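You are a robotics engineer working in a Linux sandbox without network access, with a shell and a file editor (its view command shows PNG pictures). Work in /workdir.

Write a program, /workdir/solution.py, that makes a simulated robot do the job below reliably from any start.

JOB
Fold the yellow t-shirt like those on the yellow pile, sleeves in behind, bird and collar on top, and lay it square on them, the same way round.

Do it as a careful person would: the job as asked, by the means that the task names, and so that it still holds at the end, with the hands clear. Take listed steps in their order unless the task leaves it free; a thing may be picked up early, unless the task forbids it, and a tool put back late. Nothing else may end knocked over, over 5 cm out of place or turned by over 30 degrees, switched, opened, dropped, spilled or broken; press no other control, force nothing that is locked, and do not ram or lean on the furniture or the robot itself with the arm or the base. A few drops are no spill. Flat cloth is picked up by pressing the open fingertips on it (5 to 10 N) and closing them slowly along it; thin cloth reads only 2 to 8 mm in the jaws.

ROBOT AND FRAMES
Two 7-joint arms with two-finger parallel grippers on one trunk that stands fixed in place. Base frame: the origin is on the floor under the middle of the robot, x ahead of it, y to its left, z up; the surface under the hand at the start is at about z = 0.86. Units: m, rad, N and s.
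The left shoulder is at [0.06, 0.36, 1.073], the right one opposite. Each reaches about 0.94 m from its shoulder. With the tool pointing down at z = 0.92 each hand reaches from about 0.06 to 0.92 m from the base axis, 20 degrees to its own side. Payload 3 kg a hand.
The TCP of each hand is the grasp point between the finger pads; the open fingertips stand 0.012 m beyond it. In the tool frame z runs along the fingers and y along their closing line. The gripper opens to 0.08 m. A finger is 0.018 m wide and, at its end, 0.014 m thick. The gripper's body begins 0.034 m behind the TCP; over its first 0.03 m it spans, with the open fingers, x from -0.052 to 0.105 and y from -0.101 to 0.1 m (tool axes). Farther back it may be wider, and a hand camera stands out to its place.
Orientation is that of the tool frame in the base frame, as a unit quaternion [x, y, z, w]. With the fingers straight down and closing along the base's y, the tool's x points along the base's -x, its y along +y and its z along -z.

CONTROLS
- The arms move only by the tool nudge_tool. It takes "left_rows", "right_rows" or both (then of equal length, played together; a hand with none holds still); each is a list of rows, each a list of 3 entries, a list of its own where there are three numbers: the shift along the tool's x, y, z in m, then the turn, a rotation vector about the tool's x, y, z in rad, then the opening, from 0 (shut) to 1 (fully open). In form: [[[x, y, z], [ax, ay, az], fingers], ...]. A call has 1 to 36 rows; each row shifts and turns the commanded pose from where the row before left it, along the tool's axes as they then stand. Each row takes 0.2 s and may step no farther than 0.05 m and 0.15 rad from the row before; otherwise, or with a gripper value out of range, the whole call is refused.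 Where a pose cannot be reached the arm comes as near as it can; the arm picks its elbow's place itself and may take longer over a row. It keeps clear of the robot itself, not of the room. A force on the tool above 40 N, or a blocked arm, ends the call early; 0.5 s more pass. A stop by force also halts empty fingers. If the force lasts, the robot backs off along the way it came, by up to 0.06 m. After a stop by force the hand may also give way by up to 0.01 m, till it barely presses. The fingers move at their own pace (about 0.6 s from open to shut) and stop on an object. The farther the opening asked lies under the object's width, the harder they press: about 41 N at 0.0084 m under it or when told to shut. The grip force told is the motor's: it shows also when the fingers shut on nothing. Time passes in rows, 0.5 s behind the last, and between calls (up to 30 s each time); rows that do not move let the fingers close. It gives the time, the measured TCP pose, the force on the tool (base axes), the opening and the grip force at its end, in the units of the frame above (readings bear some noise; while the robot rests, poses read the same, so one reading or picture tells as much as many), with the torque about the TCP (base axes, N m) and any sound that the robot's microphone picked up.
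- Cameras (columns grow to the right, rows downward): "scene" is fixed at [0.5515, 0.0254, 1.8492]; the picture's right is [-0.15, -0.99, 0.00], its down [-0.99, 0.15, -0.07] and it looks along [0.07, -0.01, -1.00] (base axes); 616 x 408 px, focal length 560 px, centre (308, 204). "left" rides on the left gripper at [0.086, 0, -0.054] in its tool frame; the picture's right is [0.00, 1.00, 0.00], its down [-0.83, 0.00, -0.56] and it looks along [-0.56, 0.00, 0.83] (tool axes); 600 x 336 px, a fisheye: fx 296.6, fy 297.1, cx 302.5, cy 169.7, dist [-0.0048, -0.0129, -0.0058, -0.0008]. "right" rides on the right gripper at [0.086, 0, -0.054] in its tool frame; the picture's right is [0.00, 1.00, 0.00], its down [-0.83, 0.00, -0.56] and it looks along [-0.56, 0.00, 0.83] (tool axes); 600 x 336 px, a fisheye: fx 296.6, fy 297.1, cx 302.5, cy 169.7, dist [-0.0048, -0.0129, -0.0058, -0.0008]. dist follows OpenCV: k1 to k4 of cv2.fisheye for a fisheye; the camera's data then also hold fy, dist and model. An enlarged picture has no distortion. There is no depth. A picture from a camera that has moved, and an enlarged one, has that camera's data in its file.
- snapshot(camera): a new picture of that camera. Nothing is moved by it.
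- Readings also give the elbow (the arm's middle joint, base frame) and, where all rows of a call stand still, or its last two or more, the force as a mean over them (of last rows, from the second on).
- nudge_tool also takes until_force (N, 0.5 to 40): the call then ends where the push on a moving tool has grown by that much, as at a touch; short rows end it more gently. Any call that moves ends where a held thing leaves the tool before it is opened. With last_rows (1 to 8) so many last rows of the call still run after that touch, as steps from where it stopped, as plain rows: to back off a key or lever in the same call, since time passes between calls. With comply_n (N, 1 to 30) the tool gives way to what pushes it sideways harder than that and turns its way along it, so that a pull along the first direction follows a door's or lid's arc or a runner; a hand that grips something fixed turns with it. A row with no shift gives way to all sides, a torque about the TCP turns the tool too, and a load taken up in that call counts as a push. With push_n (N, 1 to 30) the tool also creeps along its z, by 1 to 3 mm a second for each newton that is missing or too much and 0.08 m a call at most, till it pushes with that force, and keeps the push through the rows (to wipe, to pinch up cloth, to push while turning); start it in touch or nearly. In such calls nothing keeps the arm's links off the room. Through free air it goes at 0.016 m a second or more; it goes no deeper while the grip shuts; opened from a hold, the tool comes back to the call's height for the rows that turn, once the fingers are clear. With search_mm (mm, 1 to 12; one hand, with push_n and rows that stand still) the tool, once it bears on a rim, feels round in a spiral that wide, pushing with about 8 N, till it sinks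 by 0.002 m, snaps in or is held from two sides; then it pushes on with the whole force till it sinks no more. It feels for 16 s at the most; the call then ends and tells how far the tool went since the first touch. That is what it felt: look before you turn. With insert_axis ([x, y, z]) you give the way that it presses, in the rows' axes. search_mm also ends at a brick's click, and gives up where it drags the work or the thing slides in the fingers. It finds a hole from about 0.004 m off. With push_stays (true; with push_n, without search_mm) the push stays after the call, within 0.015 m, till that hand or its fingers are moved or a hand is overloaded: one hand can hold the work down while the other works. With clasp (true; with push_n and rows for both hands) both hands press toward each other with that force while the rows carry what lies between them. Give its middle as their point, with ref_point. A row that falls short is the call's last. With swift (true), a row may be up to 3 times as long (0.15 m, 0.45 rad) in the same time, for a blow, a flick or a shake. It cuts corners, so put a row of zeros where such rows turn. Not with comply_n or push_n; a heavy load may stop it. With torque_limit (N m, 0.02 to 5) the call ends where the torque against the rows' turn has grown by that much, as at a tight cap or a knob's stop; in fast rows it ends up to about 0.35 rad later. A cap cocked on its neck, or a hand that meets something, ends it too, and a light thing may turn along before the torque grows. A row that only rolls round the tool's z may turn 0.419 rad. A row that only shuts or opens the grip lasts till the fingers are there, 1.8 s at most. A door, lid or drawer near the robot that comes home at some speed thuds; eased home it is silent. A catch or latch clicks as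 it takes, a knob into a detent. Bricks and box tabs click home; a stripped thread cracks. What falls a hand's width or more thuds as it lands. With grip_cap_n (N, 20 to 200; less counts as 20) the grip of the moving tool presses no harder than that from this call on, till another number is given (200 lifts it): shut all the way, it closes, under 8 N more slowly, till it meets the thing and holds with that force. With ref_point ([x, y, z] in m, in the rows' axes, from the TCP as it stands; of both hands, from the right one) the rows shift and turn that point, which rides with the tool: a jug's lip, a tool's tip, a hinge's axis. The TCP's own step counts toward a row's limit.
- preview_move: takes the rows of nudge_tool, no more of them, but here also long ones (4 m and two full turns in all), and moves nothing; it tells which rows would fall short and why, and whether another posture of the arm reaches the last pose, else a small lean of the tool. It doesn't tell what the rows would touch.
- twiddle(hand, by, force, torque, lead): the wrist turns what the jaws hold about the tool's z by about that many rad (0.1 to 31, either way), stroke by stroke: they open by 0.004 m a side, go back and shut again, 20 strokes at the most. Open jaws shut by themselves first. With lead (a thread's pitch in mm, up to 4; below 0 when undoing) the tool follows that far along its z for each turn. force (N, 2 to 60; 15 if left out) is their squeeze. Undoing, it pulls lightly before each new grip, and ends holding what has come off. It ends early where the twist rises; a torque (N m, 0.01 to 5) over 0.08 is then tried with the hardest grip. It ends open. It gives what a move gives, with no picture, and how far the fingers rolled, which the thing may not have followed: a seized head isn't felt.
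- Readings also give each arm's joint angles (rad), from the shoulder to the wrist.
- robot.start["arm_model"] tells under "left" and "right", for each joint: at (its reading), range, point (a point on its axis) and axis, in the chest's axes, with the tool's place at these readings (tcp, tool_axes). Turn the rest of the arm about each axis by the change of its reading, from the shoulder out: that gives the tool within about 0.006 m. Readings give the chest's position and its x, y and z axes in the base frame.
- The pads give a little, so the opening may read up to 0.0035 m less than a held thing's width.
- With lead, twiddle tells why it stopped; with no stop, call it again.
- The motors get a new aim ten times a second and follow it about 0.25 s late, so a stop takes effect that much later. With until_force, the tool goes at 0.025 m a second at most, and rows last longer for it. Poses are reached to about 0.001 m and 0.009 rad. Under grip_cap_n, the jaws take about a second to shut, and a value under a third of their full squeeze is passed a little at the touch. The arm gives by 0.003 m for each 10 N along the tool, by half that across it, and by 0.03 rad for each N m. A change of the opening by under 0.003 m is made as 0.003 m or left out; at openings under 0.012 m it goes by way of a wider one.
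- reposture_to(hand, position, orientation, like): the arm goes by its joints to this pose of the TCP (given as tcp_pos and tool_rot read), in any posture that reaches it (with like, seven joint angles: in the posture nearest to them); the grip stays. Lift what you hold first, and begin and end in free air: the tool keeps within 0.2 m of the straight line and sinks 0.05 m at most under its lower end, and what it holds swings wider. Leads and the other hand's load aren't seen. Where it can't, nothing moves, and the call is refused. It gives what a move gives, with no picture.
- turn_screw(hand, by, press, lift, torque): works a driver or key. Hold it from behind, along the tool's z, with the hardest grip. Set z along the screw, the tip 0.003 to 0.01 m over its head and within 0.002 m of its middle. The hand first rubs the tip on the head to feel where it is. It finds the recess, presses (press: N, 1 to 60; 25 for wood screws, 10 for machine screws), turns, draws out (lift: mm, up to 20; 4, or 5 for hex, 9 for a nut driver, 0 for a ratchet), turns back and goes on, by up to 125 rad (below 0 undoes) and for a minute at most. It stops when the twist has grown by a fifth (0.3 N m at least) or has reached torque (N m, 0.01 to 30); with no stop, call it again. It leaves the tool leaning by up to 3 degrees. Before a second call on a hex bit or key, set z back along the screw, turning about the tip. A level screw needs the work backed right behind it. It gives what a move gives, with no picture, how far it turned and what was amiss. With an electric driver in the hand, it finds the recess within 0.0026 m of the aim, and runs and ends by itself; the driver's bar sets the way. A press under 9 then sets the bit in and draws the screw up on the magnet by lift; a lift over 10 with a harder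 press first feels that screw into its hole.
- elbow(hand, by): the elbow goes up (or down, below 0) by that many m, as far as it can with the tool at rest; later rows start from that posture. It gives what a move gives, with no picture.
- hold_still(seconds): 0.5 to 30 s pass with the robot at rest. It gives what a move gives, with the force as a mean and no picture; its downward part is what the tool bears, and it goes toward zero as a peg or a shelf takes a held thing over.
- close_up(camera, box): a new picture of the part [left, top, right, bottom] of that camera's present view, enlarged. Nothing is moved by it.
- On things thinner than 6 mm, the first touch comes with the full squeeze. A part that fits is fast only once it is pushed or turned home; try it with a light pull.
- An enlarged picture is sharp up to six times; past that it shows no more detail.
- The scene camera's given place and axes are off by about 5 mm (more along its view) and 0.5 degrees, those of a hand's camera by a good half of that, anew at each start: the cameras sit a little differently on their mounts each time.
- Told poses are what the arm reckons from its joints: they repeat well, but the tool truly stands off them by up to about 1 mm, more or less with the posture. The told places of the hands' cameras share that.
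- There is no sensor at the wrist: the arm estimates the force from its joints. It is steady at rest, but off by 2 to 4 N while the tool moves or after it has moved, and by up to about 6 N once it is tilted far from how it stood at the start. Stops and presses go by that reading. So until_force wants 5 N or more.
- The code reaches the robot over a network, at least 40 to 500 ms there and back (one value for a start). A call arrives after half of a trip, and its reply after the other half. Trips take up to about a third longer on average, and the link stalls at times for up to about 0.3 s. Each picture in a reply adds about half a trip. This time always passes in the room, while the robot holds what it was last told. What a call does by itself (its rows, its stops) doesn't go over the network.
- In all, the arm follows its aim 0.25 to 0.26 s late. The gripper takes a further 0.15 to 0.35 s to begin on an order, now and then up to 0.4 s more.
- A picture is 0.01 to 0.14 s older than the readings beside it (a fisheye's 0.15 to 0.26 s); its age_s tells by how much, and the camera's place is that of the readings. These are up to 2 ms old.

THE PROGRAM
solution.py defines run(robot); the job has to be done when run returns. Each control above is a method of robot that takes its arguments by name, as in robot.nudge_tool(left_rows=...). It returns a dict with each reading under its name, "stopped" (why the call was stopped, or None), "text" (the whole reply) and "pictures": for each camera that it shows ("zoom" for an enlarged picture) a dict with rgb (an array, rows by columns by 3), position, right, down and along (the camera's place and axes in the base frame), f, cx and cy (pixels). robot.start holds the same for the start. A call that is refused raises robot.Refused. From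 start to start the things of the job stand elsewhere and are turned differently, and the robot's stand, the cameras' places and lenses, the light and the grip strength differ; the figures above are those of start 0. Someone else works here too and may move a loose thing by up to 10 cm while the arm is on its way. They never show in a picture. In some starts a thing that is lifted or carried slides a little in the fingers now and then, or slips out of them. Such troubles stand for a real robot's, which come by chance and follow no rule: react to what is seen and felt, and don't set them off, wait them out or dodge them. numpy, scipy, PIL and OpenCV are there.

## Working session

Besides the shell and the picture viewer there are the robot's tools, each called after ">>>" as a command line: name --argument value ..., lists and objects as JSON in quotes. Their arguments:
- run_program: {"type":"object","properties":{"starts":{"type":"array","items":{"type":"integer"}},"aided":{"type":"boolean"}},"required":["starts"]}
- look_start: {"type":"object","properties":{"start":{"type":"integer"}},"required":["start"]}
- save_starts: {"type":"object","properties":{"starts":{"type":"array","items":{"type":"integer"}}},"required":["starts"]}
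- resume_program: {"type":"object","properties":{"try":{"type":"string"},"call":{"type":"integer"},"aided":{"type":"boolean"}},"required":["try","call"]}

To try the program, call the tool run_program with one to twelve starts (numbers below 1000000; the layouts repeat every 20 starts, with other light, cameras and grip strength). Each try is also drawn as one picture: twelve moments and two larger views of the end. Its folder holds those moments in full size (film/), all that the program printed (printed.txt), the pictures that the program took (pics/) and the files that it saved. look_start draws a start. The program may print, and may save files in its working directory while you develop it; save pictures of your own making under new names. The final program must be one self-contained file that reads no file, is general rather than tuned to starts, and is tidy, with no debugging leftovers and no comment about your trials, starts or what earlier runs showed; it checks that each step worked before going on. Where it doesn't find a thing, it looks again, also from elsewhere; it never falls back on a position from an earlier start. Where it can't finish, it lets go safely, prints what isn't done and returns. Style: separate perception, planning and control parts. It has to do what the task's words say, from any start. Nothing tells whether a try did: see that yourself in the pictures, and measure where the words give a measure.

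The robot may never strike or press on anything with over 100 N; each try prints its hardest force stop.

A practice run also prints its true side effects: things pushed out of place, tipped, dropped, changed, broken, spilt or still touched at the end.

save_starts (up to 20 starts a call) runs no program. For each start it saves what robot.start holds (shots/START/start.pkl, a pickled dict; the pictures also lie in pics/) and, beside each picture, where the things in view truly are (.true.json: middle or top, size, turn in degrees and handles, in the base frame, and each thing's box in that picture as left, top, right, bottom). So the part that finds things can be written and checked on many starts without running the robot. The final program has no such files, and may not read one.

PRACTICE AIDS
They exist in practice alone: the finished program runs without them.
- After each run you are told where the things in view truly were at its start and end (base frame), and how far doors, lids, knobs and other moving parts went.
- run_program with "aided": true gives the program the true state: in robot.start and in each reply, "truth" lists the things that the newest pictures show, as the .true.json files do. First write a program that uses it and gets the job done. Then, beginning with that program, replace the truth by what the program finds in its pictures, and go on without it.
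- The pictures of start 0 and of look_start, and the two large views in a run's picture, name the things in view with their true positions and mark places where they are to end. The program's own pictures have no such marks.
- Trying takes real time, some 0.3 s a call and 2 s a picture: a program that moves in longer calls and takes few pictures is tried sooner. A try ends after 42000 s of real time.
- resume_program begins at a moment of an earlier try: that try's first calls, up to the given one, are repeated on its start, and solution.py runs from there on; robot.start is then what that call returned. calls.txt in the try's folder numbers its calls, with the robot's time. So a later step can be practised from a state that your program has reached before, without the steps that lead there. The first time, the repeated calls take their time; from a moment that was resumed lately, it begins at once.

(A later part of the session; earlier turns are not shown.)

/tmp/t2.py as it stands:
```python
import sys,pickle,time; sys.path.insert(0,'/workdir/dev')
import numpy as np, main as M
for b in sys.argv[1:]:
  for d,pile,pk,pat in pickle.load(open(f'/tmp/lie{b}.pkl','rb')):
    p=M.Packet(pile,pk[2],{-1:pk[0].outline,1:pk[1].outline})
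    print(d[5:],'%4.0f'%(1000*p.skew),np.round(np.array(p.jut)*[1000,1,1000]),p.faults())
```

View /tmp/l.png

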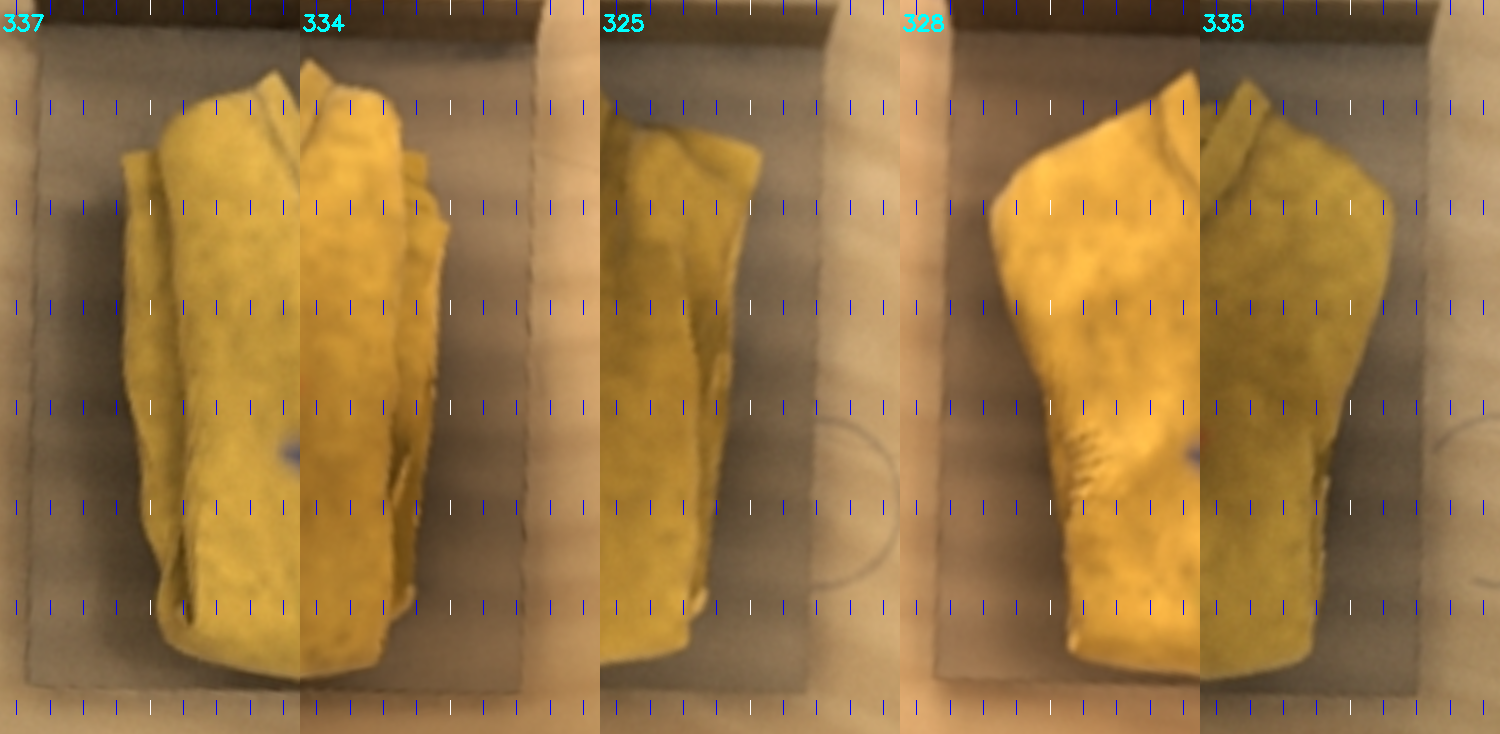

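```bash
cd /workdir; cmp solution.py dev/main.py && echo same; wc -l solution.py; ls; ls dev | head -80; ls /tmp/t2.py
```

```text
same
1021 solution.py
dev
pics
runs
shots
solution.py
start0
build.sh
cachelooks.py
col.py
collar.py
crop.py
e1.py
e2.py
e3.py
ends.py
endtab.py
expo.py
fake.py
final.py
final_v9.py
fittest.py
fittest2.py
gain.py
hang.py
hangpics.py
hangtab.py
lib0.py
lib1.py
lie.py
lookout.py
looks.pkl
looks.py
main.py
main_drag.py
main_relay.py
main_try.py
main_v1.py
main_v10.py
main_v2.py
main_v3.py
main_v4.py
main_v5.py
main_v6.py
main_v7.py
main_v8.py
main_v9.py
mkresume.py
mont.py
needpitch.py
px.py
replay.py
resume.py
seenin.py
seg122.py
seqtest.py
square.py
starts.py
state.py
state275.py
state278.py
strips.py
summ.py
t1.py
t2.py
t3.py
t4.py
t5.py
trace.py
twoviews.py
variants.py
wrap.py
wrap_v1.py
x.py
x_head.py
xv.py
/tmp/t2.py
```

```bash
cd /workdir; sed -n 1,420p solution.py
```

```text
"""Fold the flat yellow t-shirt like those on the pile and lay it square on them.

The shirt stays face up. Each of its three folds is made the same way: both hands pinch the
line of the crease, lift it, and drape the cloth so that the part beyond the crease ends up
underneath. The two sides are folded on the table, and the lower half on the pile itself.
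"""
from dataclasses import astuple, dataclass, replace

import cv2
import numpy as np
from scipy import ndimage, optimize
from scipy.spatial import cKDTree
from scipy.spatial.transform import Rotation

HANDS = ("left", "right")
UP = np.array([0.0, 0.0, 1.0])


class Trouble(Exception):
    """A step did not work."""


def unit(angle):
    return np.array([np.cos(angle), np.sin(angle)])


def heading(vector):
    return float(np.arctan2(vector[1], vector[0]))


def wrap(angle):
    return (angle + np.pi) % (2 * np.pi) - np.pi


def distance(a, b):
    return float(np.linalg.norm(np.subtract(a, b)))


@dataclass(frozen=True)
class Frame:
    """A frame on the table: s runs along `angle`, t to the left of it."""
    origin: np.ndarray
    angle: float

    @property
    def axes(self):
        return np.array([unit(self.angle), unit(self.angle + np.pi / 2)])

    def world(self, st):
        return self.origin + np.asarray(st) @ self.axes

    def local(self, xy):
        return (np.asarray(xy) - self.origin) @ self.axes.T

    def moved(self, s, t, turn=0.0):
        return Frame(self.world([s, t]), self.angle + turn)


# ---------------------------------------------------------------- perception

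CELL = 0.001
MAP_X = np.arange(0.28, 1.0, CELL)
MAP_Y = np.arange(-0.75, 0.75, CELL)
CAMERA_AXES = ("right", "down", "along")
MOUNT_SPREAD = np.array([0.003, 0.003, 0.006, 0.005, 0.005, 0.005, 0.01])   # shift, turn, lens scale


def project(picture, points):
    """Fisheye columns and rows of base-frame points; far outside the picture where out of view."""
    ray = np.asarray(points, float) - picture["position"]
    x, y, z = (ray @ np.asarray(picture[axis]) for axis in CAMERA_AXES)
    radius = np.hypot(x, y) + 1e-9
    angle = np.arctan2(radius, z)
    spread = angle * np.polyval([*picture["dist"][::-1], 1.0], angle ** 2)
    spread = np.where(angle < 1.0, spread, 10.0) / radius
    return picture["cx"] + picture["f"] * spread * x, picture["cy"] + picture["fy"] * spread * y


def corrected(picture, error):
    """The picture with its camera's data put right by a mount error."""
    axes = np.array([picture[axis] for axis in CAMERA_AXES])
    turned = Rotation.from_rotvec(error[3:6]).as_matrix().T @ axes
    return {**picture, **dict(zip(CAMERA_AXES, turned)), "position": picture["position"] + error[:3] @ axes,
            "f": picture["f"] * (1 + error[6]), "fy": picture["fy"] * (1 + error[6])}


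def calibrate(sightings, height_spread):
    """A camera's mount error from (view, map place) sightings of one mark.

    Also gives the mark's position and the worst miss in pixels.
    """
    marks = [np.append(place, view.z) for view, place in sightings]

    def misses(p):
        return np.concatenate([np.subtract(project(corrected(view.picture, p[:7] * MOUNT_SPREAD), p[7:]),
                                           project(view.picture, mark))
                               for (view, _), mark in zip(sightings, marks)])

    best = optimize.least_squares(lambda p: np.r_[misses(p) / 0.4, p[:7], (p[9] - marks[0][2]) / height_spread],
                                  np.r_[np.zeros(7), marks[0]]).x
    return best[:7] * MOUNT_SPREAD, best[7:], np.abs(misses(best)).max()


def clear_pixels(picture, jaws_open):
    """The pixels of a hand camera's picture that its own fingers leave free."""
    clear = np.ones(picture["rgb"].shape[:2], np.uint8)
    inner = 88 if jaws_open else 0
    finger = np.array([[inner, 58], [175, 58], [250, 175], [inner, 175]])
    for side in (1, -1):
        cv2.fillPoly(clear, [np.int32(finger * [side, 1] + [picture["cx"], picture["cy"]])], 0)
    return clear


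@dataclass
class Blob:
    """A connected region on the table, as seen from above."""
    outline: np.ndarray
    centre: np.ndarray
    area: float
    whole: bool
    bird: "Blob | None" = None


class TopView:
    """A picture redrawn as a map of the level plane at height z, sorted into cloth and print."""

    def __init__(self, picture, z, jaws_open=True):
        self.picture, self.z = picture, z
        x, y = np.meshgrid(MAP_X, MAP_Y, indexing="ij")
        u, v = (c.astype(np.float32) for c in project(picture, np.stack([x, y, np.full_like(x, z)], -1)))
        self.seen = cv2.remap(clear_pixels(picture, jaws_open), u, v, cv2.INTER_NEAREST) > 0
        smooth = cv2.GaussianBlur(picture["rgb"].astype(np.float32), (0, 0), 0.8) + 1.0
        red, green, blue = np.moveaxis(cv2.remap(smooth, u, v, cv2.INTER_LINEAR, borderValue=(1, 1, 1)), -1, 0)
        burnt = green > 250         # overexposure makes cloth and wood alike look paler
        warm = self.seen & (green > 0.6 * red) & ((green < 0.99 * red) | burnt) & (green > 25)
        paleness = blue / green
        wood = warm & ~burnt & (paleness > 0.55) & (paleness < 0.85)
        bare = np.median(paleness[wood]) if wood.any() else 0.7
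        self.cloth = self.solid(warm & (paleness < bare - np.where(burnt, 0.06, 0.14)), 7)
        self.ink = self.solid(self.cloth & (paleness > bare + 0.03), 3)
        self.bluish = blue > 0.75 * red
        camera = picture["position"]
        self.steep = self.seen & (np.hypot(x - camera[0], y - camera[1]) < 1.3 * (camera[2] - z))

    @staticmethod
    def solid(mask, size):
        disc = cv2.getStructuringElement(cv2.MORPH_ELLIPSE, (size, size))
        closed = cv2.morphologyEx(mask.astype(np.uint8), cv2.MORPH_CLOSE, disc)
        return cv2.morphologyEx(ndimage.binary_fill_holes(closed).astype(np.uint8), cv2.MORPH_OPEN, disc) > 0

    def blobs(self, mask, least_area):
        corner = np.array([MAP_X[0], MAP_Y[0]])
        hidden = ~ndimage.binary_erosion(self.seen, iterations=3)
        count, labels, stats, centres = cv2.connectedComponentsWithStats(mask.astype(np.uint8))
        for label in range(1, count):
            area = stats[label, cv2.CC_STAT_AREA] * CELL ** 2
            if area >= least_area:
                cells = labels == label
                contours = cv2.findContours(cells.astype(np.uint8), cv2.RETR_EXTERNAL, cv2.CHAIN_APPROX_NONE)[0]
                outline = corner + CELL * max(contours, key=len)[:, 0, ::-1]
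                yield cells, Blob(outline, corner + CELL * centres[label][::-1], area, not (cells & hidden).any())

    def birds(self, within=True):
        """The printed birds, the largest first."""
        found = [blob for cells, blob in self.blobs(self.ink & within, 4e-4) if self.bluish[cells].mean() > 0.3]
        return sorted(found, key=lambda blob: -blob.area)

    def patches(self):
        """The pieces of yellow cloth, each with its bird if that shows."""
        return [replace(blob, bird=next(iter(self.birds(cells)), None))
                for cells, blob in self.blobs(self.cloth, 0.008)]

    def mismatch(self, outline):
        """The share of the near view on both sides of an outline that is not as the outline has it."""
        inside = np.zeros(self.seen.shape, np.uint8)
        cv2.fillPoly(inside, [np.int32((outline - [MAP_X[0], MAP_Y[0]]) / CELL)[:, ::-1]], 1)
        depth = CELL * sum(cv2.distanceTransform(part, cv2.DIST_L2, 3) for part in (inside, 1 - inside))
        band = self.steep & (depth > 0.007) & (depth < 0.03)
        return float((self.cloth != inside)[band].mean()) if band.any() else 1.0


def polish(cost, start, steps):
    """The least of a cost near `start`, searched with first steps of these sizes."""
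    simplex = start + np.vstack([np.zeros(len(steps)), np.diag(steps)])
    return optimize.minimize(cost, start, method="Nelder-Mead", options={"initial_simplex": simplex, "xatol": 2e-4})


def fit_frame(parts, pivot, pivot_at):
    """The frame that lays model points on the outlines paired with them; points with no match are ignored.

    The search starts from all headings that put the model point `pivot` at the place `pivot_at`.
    """
    trees = [(points, cKDTree(outline)) for points, outline in parts]

    def posed(p):
        return Frame(pivot_at + p[:2], p[2]).moved(*-pivot)

    def cost(p):
        frame = posed(p)
        gaps = np.concatenate([tree.query(frame.world(points))[0] for points, tree in trees])
        return np.minimum(np.hypot(gaps, 0.002), 0.01).sum()

    start = min((np.array([0, 0, angle]) for angle in np.radians(np.arange(-180, 180, 3))), key=cost)
    return posed(polish(cost, start, [0.004, 0.004, 0.03]).x)


def fit_edge(along, across):
    """Robust straight line across = slope * along + offset."""
    start = [0.0, np.median(across)]
    return optimize.least_squares(lambda p: p[0] * along + p[1] - across, start, loss="soft_l1", f_scale=0.002).x


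@dataclass
class Pattern:
    """The spread-out shirt in its own frame: s from the hem to the collar, t from its middle."""
    outline: np.ndarray
    bird: np.ndarray
    bird_centre: np.ndarray
    bird_area: float

    @classmethod
    def measure(cls, patch):
        """The pattern of a patch; None unless that is as symmetric as a spread-out shirt."""
        points, tree = patch.outline[::4], cKDTree(patch.outline)

        def lopsidedness(p):
            frame = Frame(patch.centre, p[0]).moved(0, p[1])
            return tree.query(frame.world(frame.local(points) * [1, -1]))[0].mean()

        angles = heading(patch.bird.centre - patch.centre) + np.radians(np.arange(-40, 41))
        best = min(angles, key=lambda angle: lopsidedness([angle, 0]))
        fit = polish(lopsidedness, np.array([best, 0]), [0.01, 0.002])
        if fit.fun > 0.004:
            return None
        frame = Frame(patch.centre, fit.x[0]).moved(0, fit.x[1])
        s, t = frame.local(patch.outline).T
        frame = frame.moved(np.median(s[(s < 0) & (np.abs(t) < 0.08)]), 0)
        bird = patch.bird
        return cls(frame.local(patch.outline), frame.local(bird.outline), frame.local(bird.centre), bird.area)

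    @property
    def sleeve_reach(self):
        return np.abs(self.outline[:, 1]).max()

    def shoulder(self, t):
        """How far from the hem the top edge is at t."""
        return self.outline[np.abs(self.outline[:, 1] - t) < 0.003, 0].max()


@dataclass
class Shirt:
    """The shirt as it lies now."""
    pattern: Pattern
    frame: Frame
    outline: np.ndarray

    @classmethod
    def locate(cls, pattern, shape, patch):
        """The shirt, last seen in this shape, in a patch; None unless its front lies flat from hem to collar."""
        if patch.bird is None or patch.bird.area < 0.7 * pattern.bird_area:
            return None
        frame = fit_frame([(shape[::6], patch.outline), (pattern.bird[::3], patch.bird.outline)],
                          pattern.bird_centre, patch.bird.centre)
        ends = pattern.outline[np.abs(pattern.outline[:, 1]) < 0.045]
        gaps = cKDTree(patch.outline).query(frame.world(ends))[0]
        return cls(pattern, frame, patch.outline) if np.percentile(gaps, 90) < 0.03 else None

    @property
    def shape(self):
        return self.frame.local(self.outline)

    def edge(self, side, s):
        """How far from the middle the cloth reaches on one side (1 left, -1 right) at s."""
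        along, across = self.shape.T
        return (side * across[np.abs(along - s) < 0.004]).max(initial=0.0)


@dataclass
class Slab:
    """A roughly rectangular patch: a frame in its middle with s toward the collar, and its size."""
    frame: Frame
    length: float
    width: float

    @classmethod
    def measure(cls, outline, angle):
        """The rectangle of an outline whose s axis is near `angle`."""
        centre, _, turn = cv2.minAreaRect(np.float32(outline))
        frame = Frame(np.array(centre), angle + wrap(4 * (np.radians(turn) - angle)) / 4)
        for _ in range(2):
            s, t = frame.local(outline).T
            middle = (s > 0.7 * s.min()) & (s < 0.7 * s.max())
            left, right = (fit_edge(s[middle & (side * t > 0)], t[middle & (side * t > 0)]) for side in (1, -1))
            frame = frame.moved(0, (left[1] + right[1]) / 2, (left[0] + right[0]) / 2)
        width = left[1] - right[1]
        s, t = frame.local(outline).T
        low = np.median(s[(s < 0) & (np.abs(t) < 0.35 * width)])
        high = np.percentile(s[(s > 0) & (np.abs(t) < 0.45 * width)], 90)
        return cls(frame.moved((low + high) / 2, 0), high - low, width)

    @property
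    def corners(self):
        return self.frame.world(np.array([[1, 1], [1, -1], [-1, -1], [-1, 1]]) * [self.length / 2, self.width / 2])

    def overhangs(self, outline):
        """How far an outline reaches over the collar end, the other end, the left side and the right side."""
        s, t = self.frame.local(outline).T
        return np.array([s.max(), -s.min(), t.max(), -t.min()]) - np.repeat([self.length, self.width], 2) / 2


@dataclass
class Pile(Slab):
    """The pile: its rectangle, the height of its top, and its bird in its frame."""
    top: float
    bird: np.ndarray
    bird_centre: np.ndarray
    bird_area: float

    @classmethod
    def seen_in(cls, view, near):
        """The pile nearest to a place in a view of its top; None unless it shows whole with its bird."""
        edges = [patch for patch in TopView(view.picture, view.z - 0.012).patches() if patch.whole and patch.bird]
        birds = view.birds()
        if not edges or not birds:
            return None
        patch = min(edges, key=lambda patch: distance(patch.centre, near))
        bird = min(birds, key=lambda bird: distance(bird.centre, patch.centre))
        slab = Slab.measure(patch.outline, heading(patch.centre - bird.centre))
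        frame = slab.frame
        return cls(frame, slab.length, slab.width, view.z,
                   frame.local(bird.outline), frame.local(bird.centre), bird.area)

    def placed_by(self, view):
        """The pile where a view's nearest whole bird says it is; None if no such bird shows."""
        expected = self.frame.world(self.bird_centre)
        birds = [bird for bird in view.birds()
                 if bird.whole and 0.6 < bird.area / self.bird_area < 1.6 and distance(bird.centre, expected) < 0.16]
        if not birds:
            return None
        bird = min(birds, key=lambda bird: distance(bird.centre, expected))
        return replace(self, frame=fit_frame([(self.bird[::2], bird.outline)], self.bird_centre, bird.centre))

    def shift_to(self, other):
        return np.linalg.norm(other.corners - self.corners, axis=1).max()


@dataclass
class Packet:
    """The folded shirt on the pile: its patch seen from over its middle, and its outline from over each side."""
    pile: Pile
    patch: Blob
    rims: dict

    @property
    def skew(self):
        """How far to the left of the pile's middle the collar lies, by its two tips."""
        s, t = self.pile.frame.local(self.patch.outline).T
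        return np.mean([t[np.argmax(np.where(side * t > 0, s, -1.0))] for side in (1, -1)])

    @property
    def jut(self):
        """The farthest that the cloth reaches over a side of the pile: by how much, on which side and at which s."""
        return max((side * t - self.pile.width / 2, side, s)
                   for side, rim in self.rims.items() for s, t in self.pile.frame.local(rim))

    def faults(self):
        """What is not neat about it."""
        pile, outline, bird = self.pile, self.patch.outline, self.patch.bird
        over_pile = pile.overhangs(outline)
        checks = {
            "its edges are off the pile's": max(np.abs(over_pile).max(), self.jut[0]) > 0.025,
            "its size is not the pile's": np.abs(over_pile[::2] + over_pile[1::2]).max() > 0.025,
            "something sticks out": Slab.measure(outline, pile.frame.angle).overhangs(outline).max() > 0.015,
            "its collar is off the middle": abs(self.skew) > 0.018,
            "its bird is creased or out of place": bird is None or bird.area < 0.85 * pile.bird_area
            or distance(pile.frame.local(bird.centre), pile.bird_centre) > 0.025,
        }
        return [fault for fault, found in checks.items() if found]


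# ------------------------------------------------------------------ planning

TIP = 0.012                 # fingertips beyond the TCP
FINGER = 0.018              # a finger's width
CLEAR = 0.04                # from the pile's side to a finger that comes down beside it
REACH = 0.708               # from a shoulder to its wrist's centre
CAMERA_IN_TOOL = np.array([0.086, 0.0, -0.054])
SHOULDER = {"left": np.array([0.06, 0.36, 1.073]), "right": np.array([0.06, -0.36, 1.073])}
END_INSET = 0.02                # of a side crease's pinches from the hem and the shoulder
EDGE_INSET = 0.015              # of the waist's pinches from the folded edges
SLANT, AIM_OFF = 0.0015, 0.025  # of the waist's pinches and of the last swing, against the collar's drift to the left
HEM_IN, TOP_IN = 0.007, 0.010   # of a side crease from the pile's edge; it rolls outward while the shirt hangs
SLACK, TOE_IN = 0.024, 0.2      # of the hands while the halved strip hangs, which keeps its side flaps shut
PITCH = 0.4                     # lays a pinched crease over toward the outside
WORK_LINE = {1: ([0.688, -0.085], -0.87),       # middle and heading of the first crease, by its side, such
             -1: ([0.668, -0.165], -2.09)}      # that both arms reach all the creases that follow


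def tool_down(yaw):
    """Fingers straight down; at yaw 0 the camera is on the robot's side of the hand."""
    return Rotation.from_euler("z", yaw) * Rotation.from_quat([0, 1, 0, 0])


def tilted(rotation, toward, angle):
    """The tool with its wrist leaning by `angle` toward the heading `toward`."""
    return Rotation.from_rotvec(angle * np.append(unit(toward + np.pi / 2), 0)) * rotation


def stretch(hand, position, rotation):
    """Least distance from the shoulder to the wrist's centre at this pose."""
    axis = rotation.apply(UP)
    to_shoulder = SHOULDER[hand] - (position - 0.207 * axis)
    axial = to_shoulder @ axis
    return np.hypot(axial, np.linalg.norm(to_shoulder - axial * axis) - 0.088)


def eased(hand, position, rotation):
    """The tool leaning toward its shoulder as little as the arm's reach needs."""
    toward = heading(SHOULDER[hand] - position)
    for angle in np.arange(0, 0.8, 0.01):
```

>>> run_program --starts '[340,341,342,343,345,346,350,351,357,358]'

```text
start 340: the program ran to its end; ended at 273 s after 134 calls; force stops 0; side effects: none; picture: runs/040_start340/film.png
truly, at the start (base frame, m): yellow t-shirt middle [0.642, -0.18, 0.862], its own corners (two of the hem, then the upper outer ends) [[0.484, -0.018, 0.862], [0.441, -0.284, 0.865], [0.696, -0.401, 0.863], [0.762, 0.012, 0.863]], the middle of its top edge [0.801, -0.206, 0.862], 100% lying open; folded yellow t-shirt middle [0.587, 0.285, 0.898], turned -109.0 degrees; folded yellow t-shirt middle [0.596, 0.279, 0.878], turned -111.0 degrees; shirt pile board middle [0.599, 0.286, 0.881], turned -110.0 degrees
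truly, at the end (base frame, m): yellow t-shirt middle [0.582, 0.291, 0.921], its own corners (two of the hem, then the upper outer ends) [[0.659, 0.288, 0.924], [0.645, 0.255, 0.918], [0.635, 0.299, 0.926], [0.62, 0.247, 0.918]], the middle of its top edge [0.664, 0.268, 0.911], 27% lying open; folded yellow t-shirt middle [0.588, 0.285, 0.898], turned -109.0 degrees; folded yellow t-shirt middle [0.596, 0.279, 0.878], turned -111.0 degrees; shirt pile board middle [0.599, 0.286, 0.881], turned -110.0 degrees; separated paint bottle middle [0.88, 0.25, 0.908], turned 90.0 degrees; blunt pencil middle [0.851, 0.35, 0.864], turned -84.0 degrees; separated paint bottle middle [0.88, 0.18, 0.908], turned 90.0 degrees; blunt pencil middle [0.851, 0.39, 0.864], turned -87.0 degrees; blunt pencil middle [0.851, 0.43, 0.864], turned -90.0 degrees; airbrush colour cup middle [0.88, 0.07, 0.876], turned 90.0 degrees
truly, parts that move: paint shaker switch turns from 0 (shut) to 36 (open) degrees: -0 at the start, -0 to -0 on the way, -0 at the end; ultrasonic run key slides from 0 (shut) to 4 (open) mm: -0 at the start, -0 to -0 on the way, -0 at the end; paint shaker cup turns from 0 (shut) to 360 (open) degrees: -0 at the start, -0 to -0 on the way, -0 at the end; painting bench top far left drawer slides from 0 (shut) to 601 (open) mm: 0 at the start, 0 to 0 on the way, 0 at the end; shavings drawer slides from 0 (shut) to 78 (open) mm: 0 at the start, 0 to 0 on the way, 0 at the end; painting bench bottom far left drawer slides from 0 (shut) to 601 (open) mm: 0 at the start, 0 to 0 on the way, 0 at the end
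Done: the shirt lies folded on the pile.

start 341: the program ran to its end; ended at 241 s after 135 calls; force stops 0; side effects: none; picture: runs/040_start341/film.png
truly, at the start (base frame, m): yellow t-shirt middle [0.635, -0.18, 0.862], its own corners (two of the hem, then the upper outer ends) [[0.819, -0.312, 0.862], [0.816, -0.043, 0.865], [0.545, 0.028, 0.863], [0.55, -0.39, 0.863]], the middle of its top edge [0.474, -0.182, 0.862], 100% lying open; folded yellow t-shirt middle [0.59, 0.332, 0.898], turned -85.0 degrees; folded yellow t-shirt middle [0.6, 0.338, 0.878], turned -88.0 degrees; shirt pile board middle [0.6, 0.337, 0.881], turned -86.0 degrees; separated paint bottle middle [0.88, 0.25, 0.908], turned 90.0 degrees; blunt pencil middle [0.851, 0.35, 0.864], turned -84.0 degrees; blunt pencil middle [0.851, 0.39, 0.864], turned -87.0 degrees; separated paint bottle middle [0.88, 0.18, 0.908], turned 90.0 degrees; blunt pencil middle [0.851, 0.43, 0.864], turned -90.0 degrees
truly, at the end (base frame, m): yellow t-shirt middle [0.587, 0.333, 0.919], its own corners (two of the hem, then the upper outer ends) [[0.658, 0.368, 0.918], [0.662, 0.29, 0.916], [0.643, 0.345, 0.914], [0.637, 0.313, 0.918]], the middle of its top edge [0.677, 0.34, 0.91], 29% lying open; folded yellow t-shirt middle [0.591, 0.332, 0.898], turned -85.0 degrees; folded yellow t-shirt middle [0.6, 0.338, 0.878], turned -88.0 degrees; shirt pile board middle [0.6, 0.337, 0.881], turned -86.0 degrees; blunt pencil middle [0.851, 0.35, 0.864], turned -84.0 degrees; separated paint bottle middle [0.88, 0.25, 0.908], turned 90.0 degrees; blunt pencil middle [0.851, 0.39, 0.864], turned -87.0 degrees; blunt pencil middle [0.851, 0.43, 0.864], turned -90.0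 degrees; separated paint bottle middle [0.88, 0.18, 0.908], turned 90.0 degrees; airbrush colour cup middle [0.88, 0.07, 0.876], turned 90.0 degrees
truly, parts that move: ultrasonic run key slides from 0 (shut) to 4 (open) mm: -0 at the start, -0 to -0 on the way, -0 at the end; paint shaker switch turns from 0 (shut) to 36 (open) degrees: -0 at the start, -0 to -0 on the way, -0 at the end; paint shaker cup turns from 0 (shut) to 360 (open) degrees: -0 at the start, -0 to -0 on the way, -0 at the end; shavings drawer slides from 0 (shut) to 78 (open) mm: 0 at the start, 0 to 0 on the way, 0 at the end
Done: the shirt lies folded on the pile.

start 342: the program ran to its end; ended at 238 s after 136 calls; force stops 0; side effects: none; picture: runs/040_start342/film.png
truly, at the start (base frame, m): yellow t-shirt middle [0.642, -0.18, 0.862], its own corners (two of the hem, then the upper outer ends) [[0.462, -0.042, 0.862], [0.458, -0.312, 0.865], [0.727, -0.391, 0.863], [0.733, 0.028, 0.863]], the middle of its top edge [0.803, -0.183, 0.862], 100% lying open; folded yellow t-shirt middle [0.588, 0.3, 0.898], turned -66.0 degrees; folded yellow t-shirt middle [0.593, 0.312, 0.878], turned -69.0 degrees; shirt pile board middle [0.595, 0.308, 0.881], turned -67.0 degrees; blunt pencil middle [0.851, 0.35, 0.864], turned -84.0 degrees; blunt pencil middle [0.851, 0.39, 0.864], turned -87.0 degrees; blunt pencil middle [0.851, 0.43, 0.864], turned -90.0 degrees; separated paint bottle middle [0.88, 0.25, 0.908], turned 90.0 degrees; airbrush colour cup middle [0.88, 0.01, 0.876], turned 90.0 degrees; separated paint bottle middle [0.88, 0.18, 0.908], turned 90.0 degrees
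truly, at the end (base frame, m): yellow t-shirt middle [0.58, 0.295, 0.921], its own corners (two of the hem, then the upper outer ends) [[0.638, 0.352, 0.921], [0.664, 0.311, 0.919], [0.594, 0.335, 0.929], [0.627, 0.318, 0.923]], the middle of its top edge [0.665, 0.317, 0.92], 28% lying open; folded yellow t-shirt middle [0.588, 0.3, 0.898], turned -66.0 degrees; folded yellow t-shirt middle [0.593, 0.312, 0.878], turned -69.0 degrees; shirt pile board middle [0.595, 0.308, 0.881], turned -67.0 degrees; separated paint bottle middle [0.88, 0.25, 0.908], turned 90.0 degrees; blunt pencil middle [0.851, 0.35, 0.864], turned -84.0 degrees; blunt pencil middle [0.851, 0.39, 0.864], turned -87.0 degrees; separated paint bottle middle [0.88, 0.18, 0.908], turned 90.0 degrees; blunt pencil middle [0.851, 0.43, 0.864], turned -90.0 degrees; airbrush colour cup middle [0.88, 0.07, 0.876], turned 90.0 degrees
truly, parts that move: paint shaker switch turns from 0 (shut) to 36 (open) degrees: -0 at the start, -0 to -0 on the way, -0 at the end; ultrasonic run key slides from 0 (shut) to 4 (open) mm: -0 at the start, -0 to -0 on the way, -0 at the end; paint shaker cup turns from 0 (shut) to 360 (open) degrees: -0 at the start, -0 to -0 on the way, -0 at the end; painting bench top left drawer slides from 0 (shut) to 601 (open) mm: 0 at the start, 0 to 0 on the way, 0 at the end; painting bench top far left drawer slides from 0 (shut) to 601 (open) mm: 0 at the start, 0 to 0 on the way, 0 at the end; painting bench bottom far left drawer slides from 0 (shut) to 601 (open) mm: 0 at the start, 0 to 0 on the way, 0 at the end; shavings drawer slides from 0 (shut) to 78 (open) mm: 0 at the start, 0 to 0 on the way, 0 at the end
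Not done: making it lie neatly (the shirt lies on the pile, but its collar is off the middle).

start 343: the simulator could not run this start; take another

start 345: the program ran to its end; ended at 265 s after 136 calls; force stops 0; side effects: none; picture: runs/040_start345/film.png
truly, at the start (base frame, m): yellow t-shirt middle [0.642, -0.18, 0.862], its own corners (two of the hem, then the upper outer ends) [[0.456, -0.051, 0.862], [0.465, -0.32, 0.865], [0.737, -0.386, 0.863], [0.723, 0.032, 0.863]], the middle of its top edge [0.803, -0.174, 0.862], 100% lying open; folded yellow t-shirt middle [0.582, 0.248, 0.898], turned -69.0 degrees; folded yellow t-shirt middle [0.589, 0.26, 0.878], turned -72.0 degrees; shirt pile board middle [0.59, 0.256, 0.881], turned -71.0 degrees; separated paint bottle middle [0.88, 0.25, 0.908], turned 90.0 degrees; blunt pencil middle [0.851, 0.35, 0.864], turned -84.0 degrees; blunt pencil middle [0.851, 0.39, 0.864], turned -87.0 degrees; blunt pencil middle [0.851, 0.43, 0.864], turned -90.0 degrees; separated paint bottle middle [0.88, 0.18, 0.908], turned 90.0 degrees
truly, at the end (base frame, m): yellow t-shirt middle [0.572, 0.248, 0.921], its own corners (two of the hem, then the upper outer ends) [[0.638, 0.319, 0.916], [0.656, 0.248, 0.92], [0.59, 0.283, 0.923], [0.626, 0.244, 0.919]], the middle of its top edge [0.653, 0.28, 0.918], 28% lying open; folded yellow t-shirt middle [0.582, 0.248, 0.898], turned -69.0 degrees; folded yellow t-shirt middle [0.589, 0.26, 0.878], turned -72.0 degrees; shirt pile board middle [0.59, 0.256, 0.881], turned -71.0 degrees; separated paint bottle middle [0.88, 0.25, 0.908], turned 90.0 degrees; separated paint bottle middle [0.88, 0.18, 0.908], turned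 90.0 degrees; blunt pencil middle [0.851, 0.35, 0.864], turned -84.0 degrees; blunt pencil middle [0.851, 0.39, 0.864], turned -87.0 degrees; blunt pencil middle [0.851, 0.43, 0.864], turned -90.0 degrees; airbrush colour cup middle [0.88, 0.07, 0.876], turned 90.0 degrees; airbrush colour cup middle [0.88, 0.01, 0.876], turned 90.0 degrees; paint shaker switch middle [0.988, 0.174, 0.886], turned to -0.0 degrees (shut 0.0, open 36.0)
truly, parts that move: paint shaker switch turns from 0 (shut) to 36 (open) degrees: -0 at the start, -0 to -0 on the way, -0 at the end; ultrasonic run key slides from 0 (shut) to 4 (open) mm: -0 at the start, -0 to -0 on the way, -0 at the end; painting bench top left drawer slides from 0 (shut) to 601 (open) mm: 0 at the start, 0 to 0 on the way, 0 at the end; painting bench bottom left drawer slides from 0 (shut) to 601 (open) mm: 0 at the start, 0 to 0 on the way, 0 at the end; painting bench top far left drawer slides from 0 (shut) to 601 (open) mm: 0 at the start, 0 to 0 on the way, 0 at the end; painting bench bottom far left drawer slides from 0 (shut) to 601 (open) mm: 0 at the start, 0 to 0 on the way, 0 at the end; paint shaker cup turns from 0 (shut) to 360 (open) degrees: -0 at the start, -0 to -0 on the way, -0 at the end
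Done: the shirt lies folded on the pile.

start 346: the program ran to its end; ended at 260 s after 134 calls; force stops 0; side effects: none; picture: runs/040_start346/film.png
truly, at the start (base frame, m): yellow t-shirt middle [0.635, -0.179, 0.862], its own corners (two of the hem, then the upper outer ends) [[0.802, -0.333, 0.862], [0.831, -0.065, 0.865], [0.57, 0.038, 0.863], [0.525, -0.378, 0.863]], the middle of its top edge [0.475, -0.162, 0.862], 100% lying open; folded yellow t-shirt middle [0.578, 0.256, 0.898], turned -98.0 degrees; folded yellow t-shirt middle [0.586, 0.251, 0.878], turned -101.0 degrees; shirt pile board middle [0.589, 0.259, 0.881], turned -100.0 degrees; separated paint bottle middle [0.88, 0.25, 0.908], turned 90.0 degrees; blunt pencil middle [0.851, 0.35, 0.864], turned -84.0 degrees; separated paint bottle middle [0.88, 0.18, 0.908], turned 90.0 degrees; blunt pencil middle [0.851, 0.39, 0.864], turned -87.0 degrees; blunt pencil middle [0.851, 0.43, 0.864], turned -90.0 degrees; airbrush colour cup middle [0.88, 0.01, 0.876], turned 90.0 degrees
truly, at the end (base frame, m): yellow t-shirt middle [0.563, 0.256, 0.921], its own corners (two of the hem, then the upper outer ends) [[0.642, 0.254, 0.917], [0.639, 0.217, 0.917], [0.602, 0.269, 0.923], [0.585, 0.22, 0.921]], the middle of its top edge [0.65, 0.245, 0.923], 26% lying open; folded yellow t-shirt middle [0.579, 0.256, 0.898], turned -98.0 degrees; folded yellow t-shirt middle [0.586, 0.251, 0.878], turned -101.0 degrees; shirt pile board middle [0.589, 0.259, 0.881], turned -100.0 degrees; separated paint bottle middle [0.88, 0.25, 0.908], turned 90.0 degrees; separated paint bottle middle [0.88, 0.18, 0.908], turned 90.0 degrees; blunt pencil middle [0.851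, 0.35, 0.864], turned -84.0 degrees; blunt pencil middle [0.851, 0.39, 0.864], turned -87.0 degrees; blunt pencil middle [0.851, 0.43, 0.864], turned -90.0 degrees; airbrush colour cup middle [0.88, 0.07, 0.876], turned 90.0 degrees; airbrush colour cup middle [0.88, 0.01, 0.876], turned 90.0 degrees
truly, parts that move: paint shaker switch turns from 0 (shut) to 36 (open) degrees: -0 at the start, -0 to -0 on the way, -0 at the end; ultrasonic run key slides from 0 (shut) to 4 (open) mm: -0 at the start, -0 to -0 on the way, -0 at the end; paint shaker cup turns from 0 (shut) to 360 (open) degrees: -0 at the start, -0 to -0 on the way, -0 at the end; painting bench top far left drawer slides from 0 (shut) to 601 (open) mm: 0 at the start, 0 to 0 on the way, 0 at the end; painting bench bottom far left drawer slides from 0 (shut) to 601 (open) mm: 0 at the start, 0 to 0 on the way, 0 at the end
Done: the shirt lies folded on the pile.

start 350: the program ran to its end; ended at 232 s after 134 calls; force stops 0; side effects: none; picture: runs/040_start350/film.png
truly, at the start (base frame, m): yellow t-shirt middle [0.642, -0.18, 0.862], its own corners (two of the hem, then the upper outer ends) [[0.47, -0.032, 0.862], [0.451, -0.301, 0.865], [0.714, -0.395, 0.863], [0.745, 0.022, 0.863]], the middle of its top edge [0.803, -0.192, 0.862], 100% lying open; folded yellow t-shirt middle [0.552, 0.231, 0.898], turned -89.0 degrees; folded yellow t-shirt middle [0.56, 0.233, 0.878], turned -92.0 degrees; shirt pile board middle [0.563, 0.236, 0.881], turned -91.0 degrees; separated paint bottle middle [0.88, 0.25, 0.908], turned 90.0 degrees; separated paint bottle middle [0.88, 0.18, 0.908], turned 90.0 degrees; blunt pencil middle [0.851, 0.35, 0.864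], turned -84.0 degrees; blunt pencil middle [0.851, 0.39, 0.864], turned -87.0 degrees; blunt pencil middle [0.851, 0.43, 0.864], turned -90.0 degrees; airbrush colour cup middle [0.88, 0.07, 0.876], turned 90.0 degrees
truly, at the end (base frame, m): yellow t-shirt middle [0.546, 0.23, 0.921], its own corners (two of the hem, then the upper outer ends) [[0.629, 0.262, 0.916], [0.619, 0.207, 0.922], [0.602, 0.244, 0.929], [0.588, 0.206, 0.918]], the middle of its top edge [0.635, 0.23, 0.928], 28% lying open; folded yellow t-shirt middle [0.554, 0.231, 0.898], turned -88.0 degrees; folded yellow t-shirt middle [0.562, 0.235, 0.878], turned -91.0 degrees; shirt pile board middle [0.564, 0.236, 0.881], turned -90.0 degrees; separated paint bottle middle [0.88, 0.25, 0.908], turned 90.0 degrees; separated paint bottle middle [0.88, 0.18, 0.908], turned 90.0 degrees; blunt pencil middle [0.851, 0.35, 0.864], turned -84.0 degrees; blunt pencil middle [0.851, 0.39, 0.864], turned -87.0 degrees; airbrush colour cup middle [0.88, 0.07, 0.876], turned 90.0 degrees; blunt pencil middle [0.851, 0.43, 0.864], turned -90.0 degrees; airbrush colour cup middle [0.88, 0.01, 0.876], turned 90.0 degrees
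truly, parts that move: ultrasonic run key slides from 0 (shut) to 4 (open) mm: -0 at the start, -0 to -0 on the way, -0 at the end; paint shaker cup turns from 0 (shut) to 360 (open) degrees: -0 at the start, -0 to -0 on the way, -0 at the end; painting bench top left drawer slides from 0 (shut) to 601 (open) mm: 0 at the start, 0 to 0 on the way, 0 at the end; painting bench bottom left drawer slides from 0 (shut) to 601 (open) mm: 0 at the start, 0 to 0 on the way, 0 at the end; painting bench top far left drawer slides from 0 (shut) to 601 (open) mm: 0 at the start, 0 to 0 on the way, 0 at the end; painting bench bottom far left drawer slides from 0 (shut) to 601 (open) mm: 0 at the start, 0 to 0 on the way, 0 at the end; paint shaker switch turns from 0 (shut) to 36 (open) degrees: -0 at the start, -0 to -0 on the way, -0 at the end
Done: the shirt lies folded on the pile.

start 351: the program ran to its end; ended at 235 s after 135 calls; force stops 0; side effects: none; picture: runs/040_start351/film.png
truly, at the start (base frame, m): yellow t-shirt middle [0.635, -0.18, 0.862], its own corners (two of the hem, then the upper outer ends) [[0.815, -0.317, 0.862], [0.819, -0.048, 0.865], [0.551, 0.031, 0.863], [0.544, -0.387, 0.863]], the middle of its top edge [0.474, -0.177, 0.862], 100% lying open; folded yellow t-shirt middle [0.546, 0.288, 0.898], turned -80.0 degrees; folded yellow t-shirt middle [0.555, 0.298, 0.878], turned -83.0 degrees; shirt pile board middle [0.556, 0.294, 0.881], turned -81.0 degrees
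truly, at the end (base frame, m): yellow t-shirt middle [0.545, 0.288, 0.921], its own corners (two of the hem, then the upper outer ends) [[0.613, 0.334, 0.913], [0.62, 0.269, 0.92], [0.598, 0.315, 0.916], [0.613, 0.282, 0.924]], the middle of its top edge [0.631, 0.298, 0.911], 29% lying open; folded yellow t-shirt middle [0.546, 0.288, 0.898], turned -80.0 degrees; folded yellow t-shirt middle [0.555, 0.298, 0.878], turned -83.0 degrees; shirt pile board middle [0.556, 0.294, 0.881], turned -81.0 degrees; separated paint bottle middle [0.88, 0.25, 0.908], turned 90.0 degrees; blunt pencil middle [0.851, 0.35, 0.864], turned -84.0 degrees; separated paint bottle middle [0.88, 0.18, 0.908], turned 90.0 degrees; blunt pencil middle [0.851, 0.39, 0.864], turned -87.0 degrees; blunt pencil middle [0.851, 0.43, 0.864], turned -90.0 degrees; airbrush colour cup middle [0.88, 0.07, 0.876], turned 90.0 degrees
truly, parts that move: ultrasonic run key slides from 0 (shut) to 4 (open) mm: -0 at the start, -0 to -0 on the way, -0 at the end; paint shaker switch turns from 0 (shut) to 36 (open) degrees: -0 at the start, -0 to -0 on the way, -0 at the end; paint shaker cup turns from 0 (shut) to 360 (open) degrees: -0 at the start, -0 to -0 on the way, -0 at the end; painting bench top far left drawer slides from 0 (shut) to 601 (open) mm: 0 at the start, 0 to 0 on the way, 0 at the end; painting bench bottom far left drawer slides from 0 (shut) to 601 (open) mm: 0 at the start, 0 to 0 on the way, 0 at the end
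Done: the shirt lies folded on the pile.

start 357: the program ran to its end; ended at 237 s after 134 calls; force stops 0; side effects: none; picture: runs/040_start357/film.png
truly, at the start (base frame, m): yellow t-shirt middle [0.635, -0.18, 0.862], its own corners (two of the hem, then the upper outer ends) [[0.839, -0.279, 0.862], [0.789, -0.015, 0.865], [0.51, 0.009, 0.863], [0.587, -0.402, 0.863]], the middle of its top edge [0.477, -0.21, 0.862], 100% lying open; folded yellow t-shirt middle [0.596, 0.294, 0.898], turned -82.0 degrees; folded yellow t-shirt middle [0.606, 0.303, 0.878], turned -84.0 degrees; shirt pile board middle [0.606, 0.3, 0.881], turned -83.0 degrees
truly, at the end (base frame, m): yellow t-shirt middle [0.591, 0.297, 0.92], its own corners (two of the hem, then the upper outer ends) [[0.661, 0.33, 0.918], [0.666, 0.277, 0.917], [0.64, 0.316, 0.919], [0.652, 0.279, 0.921]], the middle of its top edge [0.677, 0.309, 0.91], 29% lying open; folded yellow t-shirt middle [0.597, 0.294, 0.898], turned -82.0 degrees; folded yellow t-shirt middle [0.606, 0.303, 0.878], turned -84.0 degrees; shirt pile board middle [0.606, 0.3, 0.881], turned -83.0 degrees; separated paint bottle middle [0.88, 0.25, 0.908], turned 90.0 degrees; blunt pencil middle [0.851, 0.35, 0.864], turned -84.0 degrees; separated paint bottle middle [0.88, 0.18, 0.908], turned 90.0 degrees; blunt pencil middle [0.851, 0.39, 0.864], turned -87.0 degrees; blunt pencil middle [0.851, 0.43, 0.864], turned -90.0 degrees; airbrush colour cup middle [0.88, 0.07, 0.876], turned 90.0 degrees; paint shaker switch middle [0.988, 0.174, 0.886], turned to -0.0 degrees (shut 0.0, open 36.0)
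truly, parts that move: paint shaker switch turns from 0 (shut) to 36 (open) degrees: -0 at the start, -0 to -0 on the way, -0 at the end; ultrasonic run key slides from 0 (shut) to 4 (open) mm: -0 at the start, -0 to -0 on the way, -0 at the end; paint shaker cup turns from 0 (shut) to 360 (open) degrees: -0 at the start, -0 to -0 on the way, -0 at the end; shavings drawer slides from 0 (shut) to 78 (open) mm: 0 at the start, 0 to 0 on the way, 0 at the end
Done: the shirt lies folded on the pile.

start 358: the program ran to its end; ended at 225 s after 134 calls; force stops 0; side effects: none; picture: runs/040_start358/film.png
truly, at the start (base frame, m): yellow t-shirt middle [0.635, -0.179, 0.862], its own corners (two of the hem, then the upper outer ends) [[0.804, -0.33, 0.862], [0.829, -0.062, 0.865], [0.567, 0.037, 0.863], [0.528, -0.38, 0.863]], the middle of its top edge [0.475, -0.165, 0.862], 100% lying open; folded yellow t-shirt middle [0.577, 0.3, 0.898], turned -76.0 degrees; folded yellow t-shirt middle [0.585, 0.312, 0.878], turned -78.0 degrees; shirt pile board middle [0.586, 0.308, 0.881], turned -77.0 degrees
truly, at the end (base frame, m): yellow t-shirt middle [0.569, 0.3, 0.92], its own corners (two of the hem, then the upper outer ends) [[0.634, 0.367, 0.917], [0.654, 0.283, 0.918], [0.601, 0.312, 0.913], [0.629, 0.293, 0.914]], the middle of its top edge [0.654, 0.299, 0.914], 28% lying open; folded yellow t-shirt middle [0.577, 0.3, 0.898], turned -76.0 degrees; folded yellow t-shirt middle [0.585, 0.312, 0.878], turned -78.0 degrees; shirt pile board middle [0.586, 0.308, 0.881], turned -77.0 degrees; separated paint bottle middle [0.88, 0.25, 0.908], turned 90.0 degrees; blunt pencil middle [0.851, 0.35, 0.864], turned -84.0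 degrees; blunt pencil middle [0.851, 0.39, 0.864], turned -87.0 degrees; separated paint bottle middle [0.88, 0.18, 0.908], turned 90.0 degrees; blunt pencil middle [0.851, 0.43, 0.864], turned -90.0 degrees; airbrush colour cup middle [0.88, 0.07, 0.876], turned 90.0 degrees
truly, parts that move: ultrasonic run key slides from 0 (shut) to 4 (open) mm: -0 at the start, -0 to -0 on the way, -0 at the end; paint shaker switch turns from 0 (shut) to 36 (open) degrees: -0 at the start, -0 to -0 on the way, -0 at the end; paint shaker cup turns from 0 (shut) to 360 (open) degrees: -0 at the start, -0 to -0 on the way, -0 at the end; painting bench top far left drawer slides from 0 (shut) to 601 (open) mm: 0 at the start, 0 to 0 on the way, 0 at the end; shavings drawer slides from 0 (shut) to 78 (open) mm: 0 at the start, 0 to 0 on the way, 0 at the end; painting bench bottom far left drawer slides from 0 (shut) to 601 (open) mm: 0 at the start, 0 to 0 on the way, 0 at the end
Done: the shirt lies folded on the pile.
```

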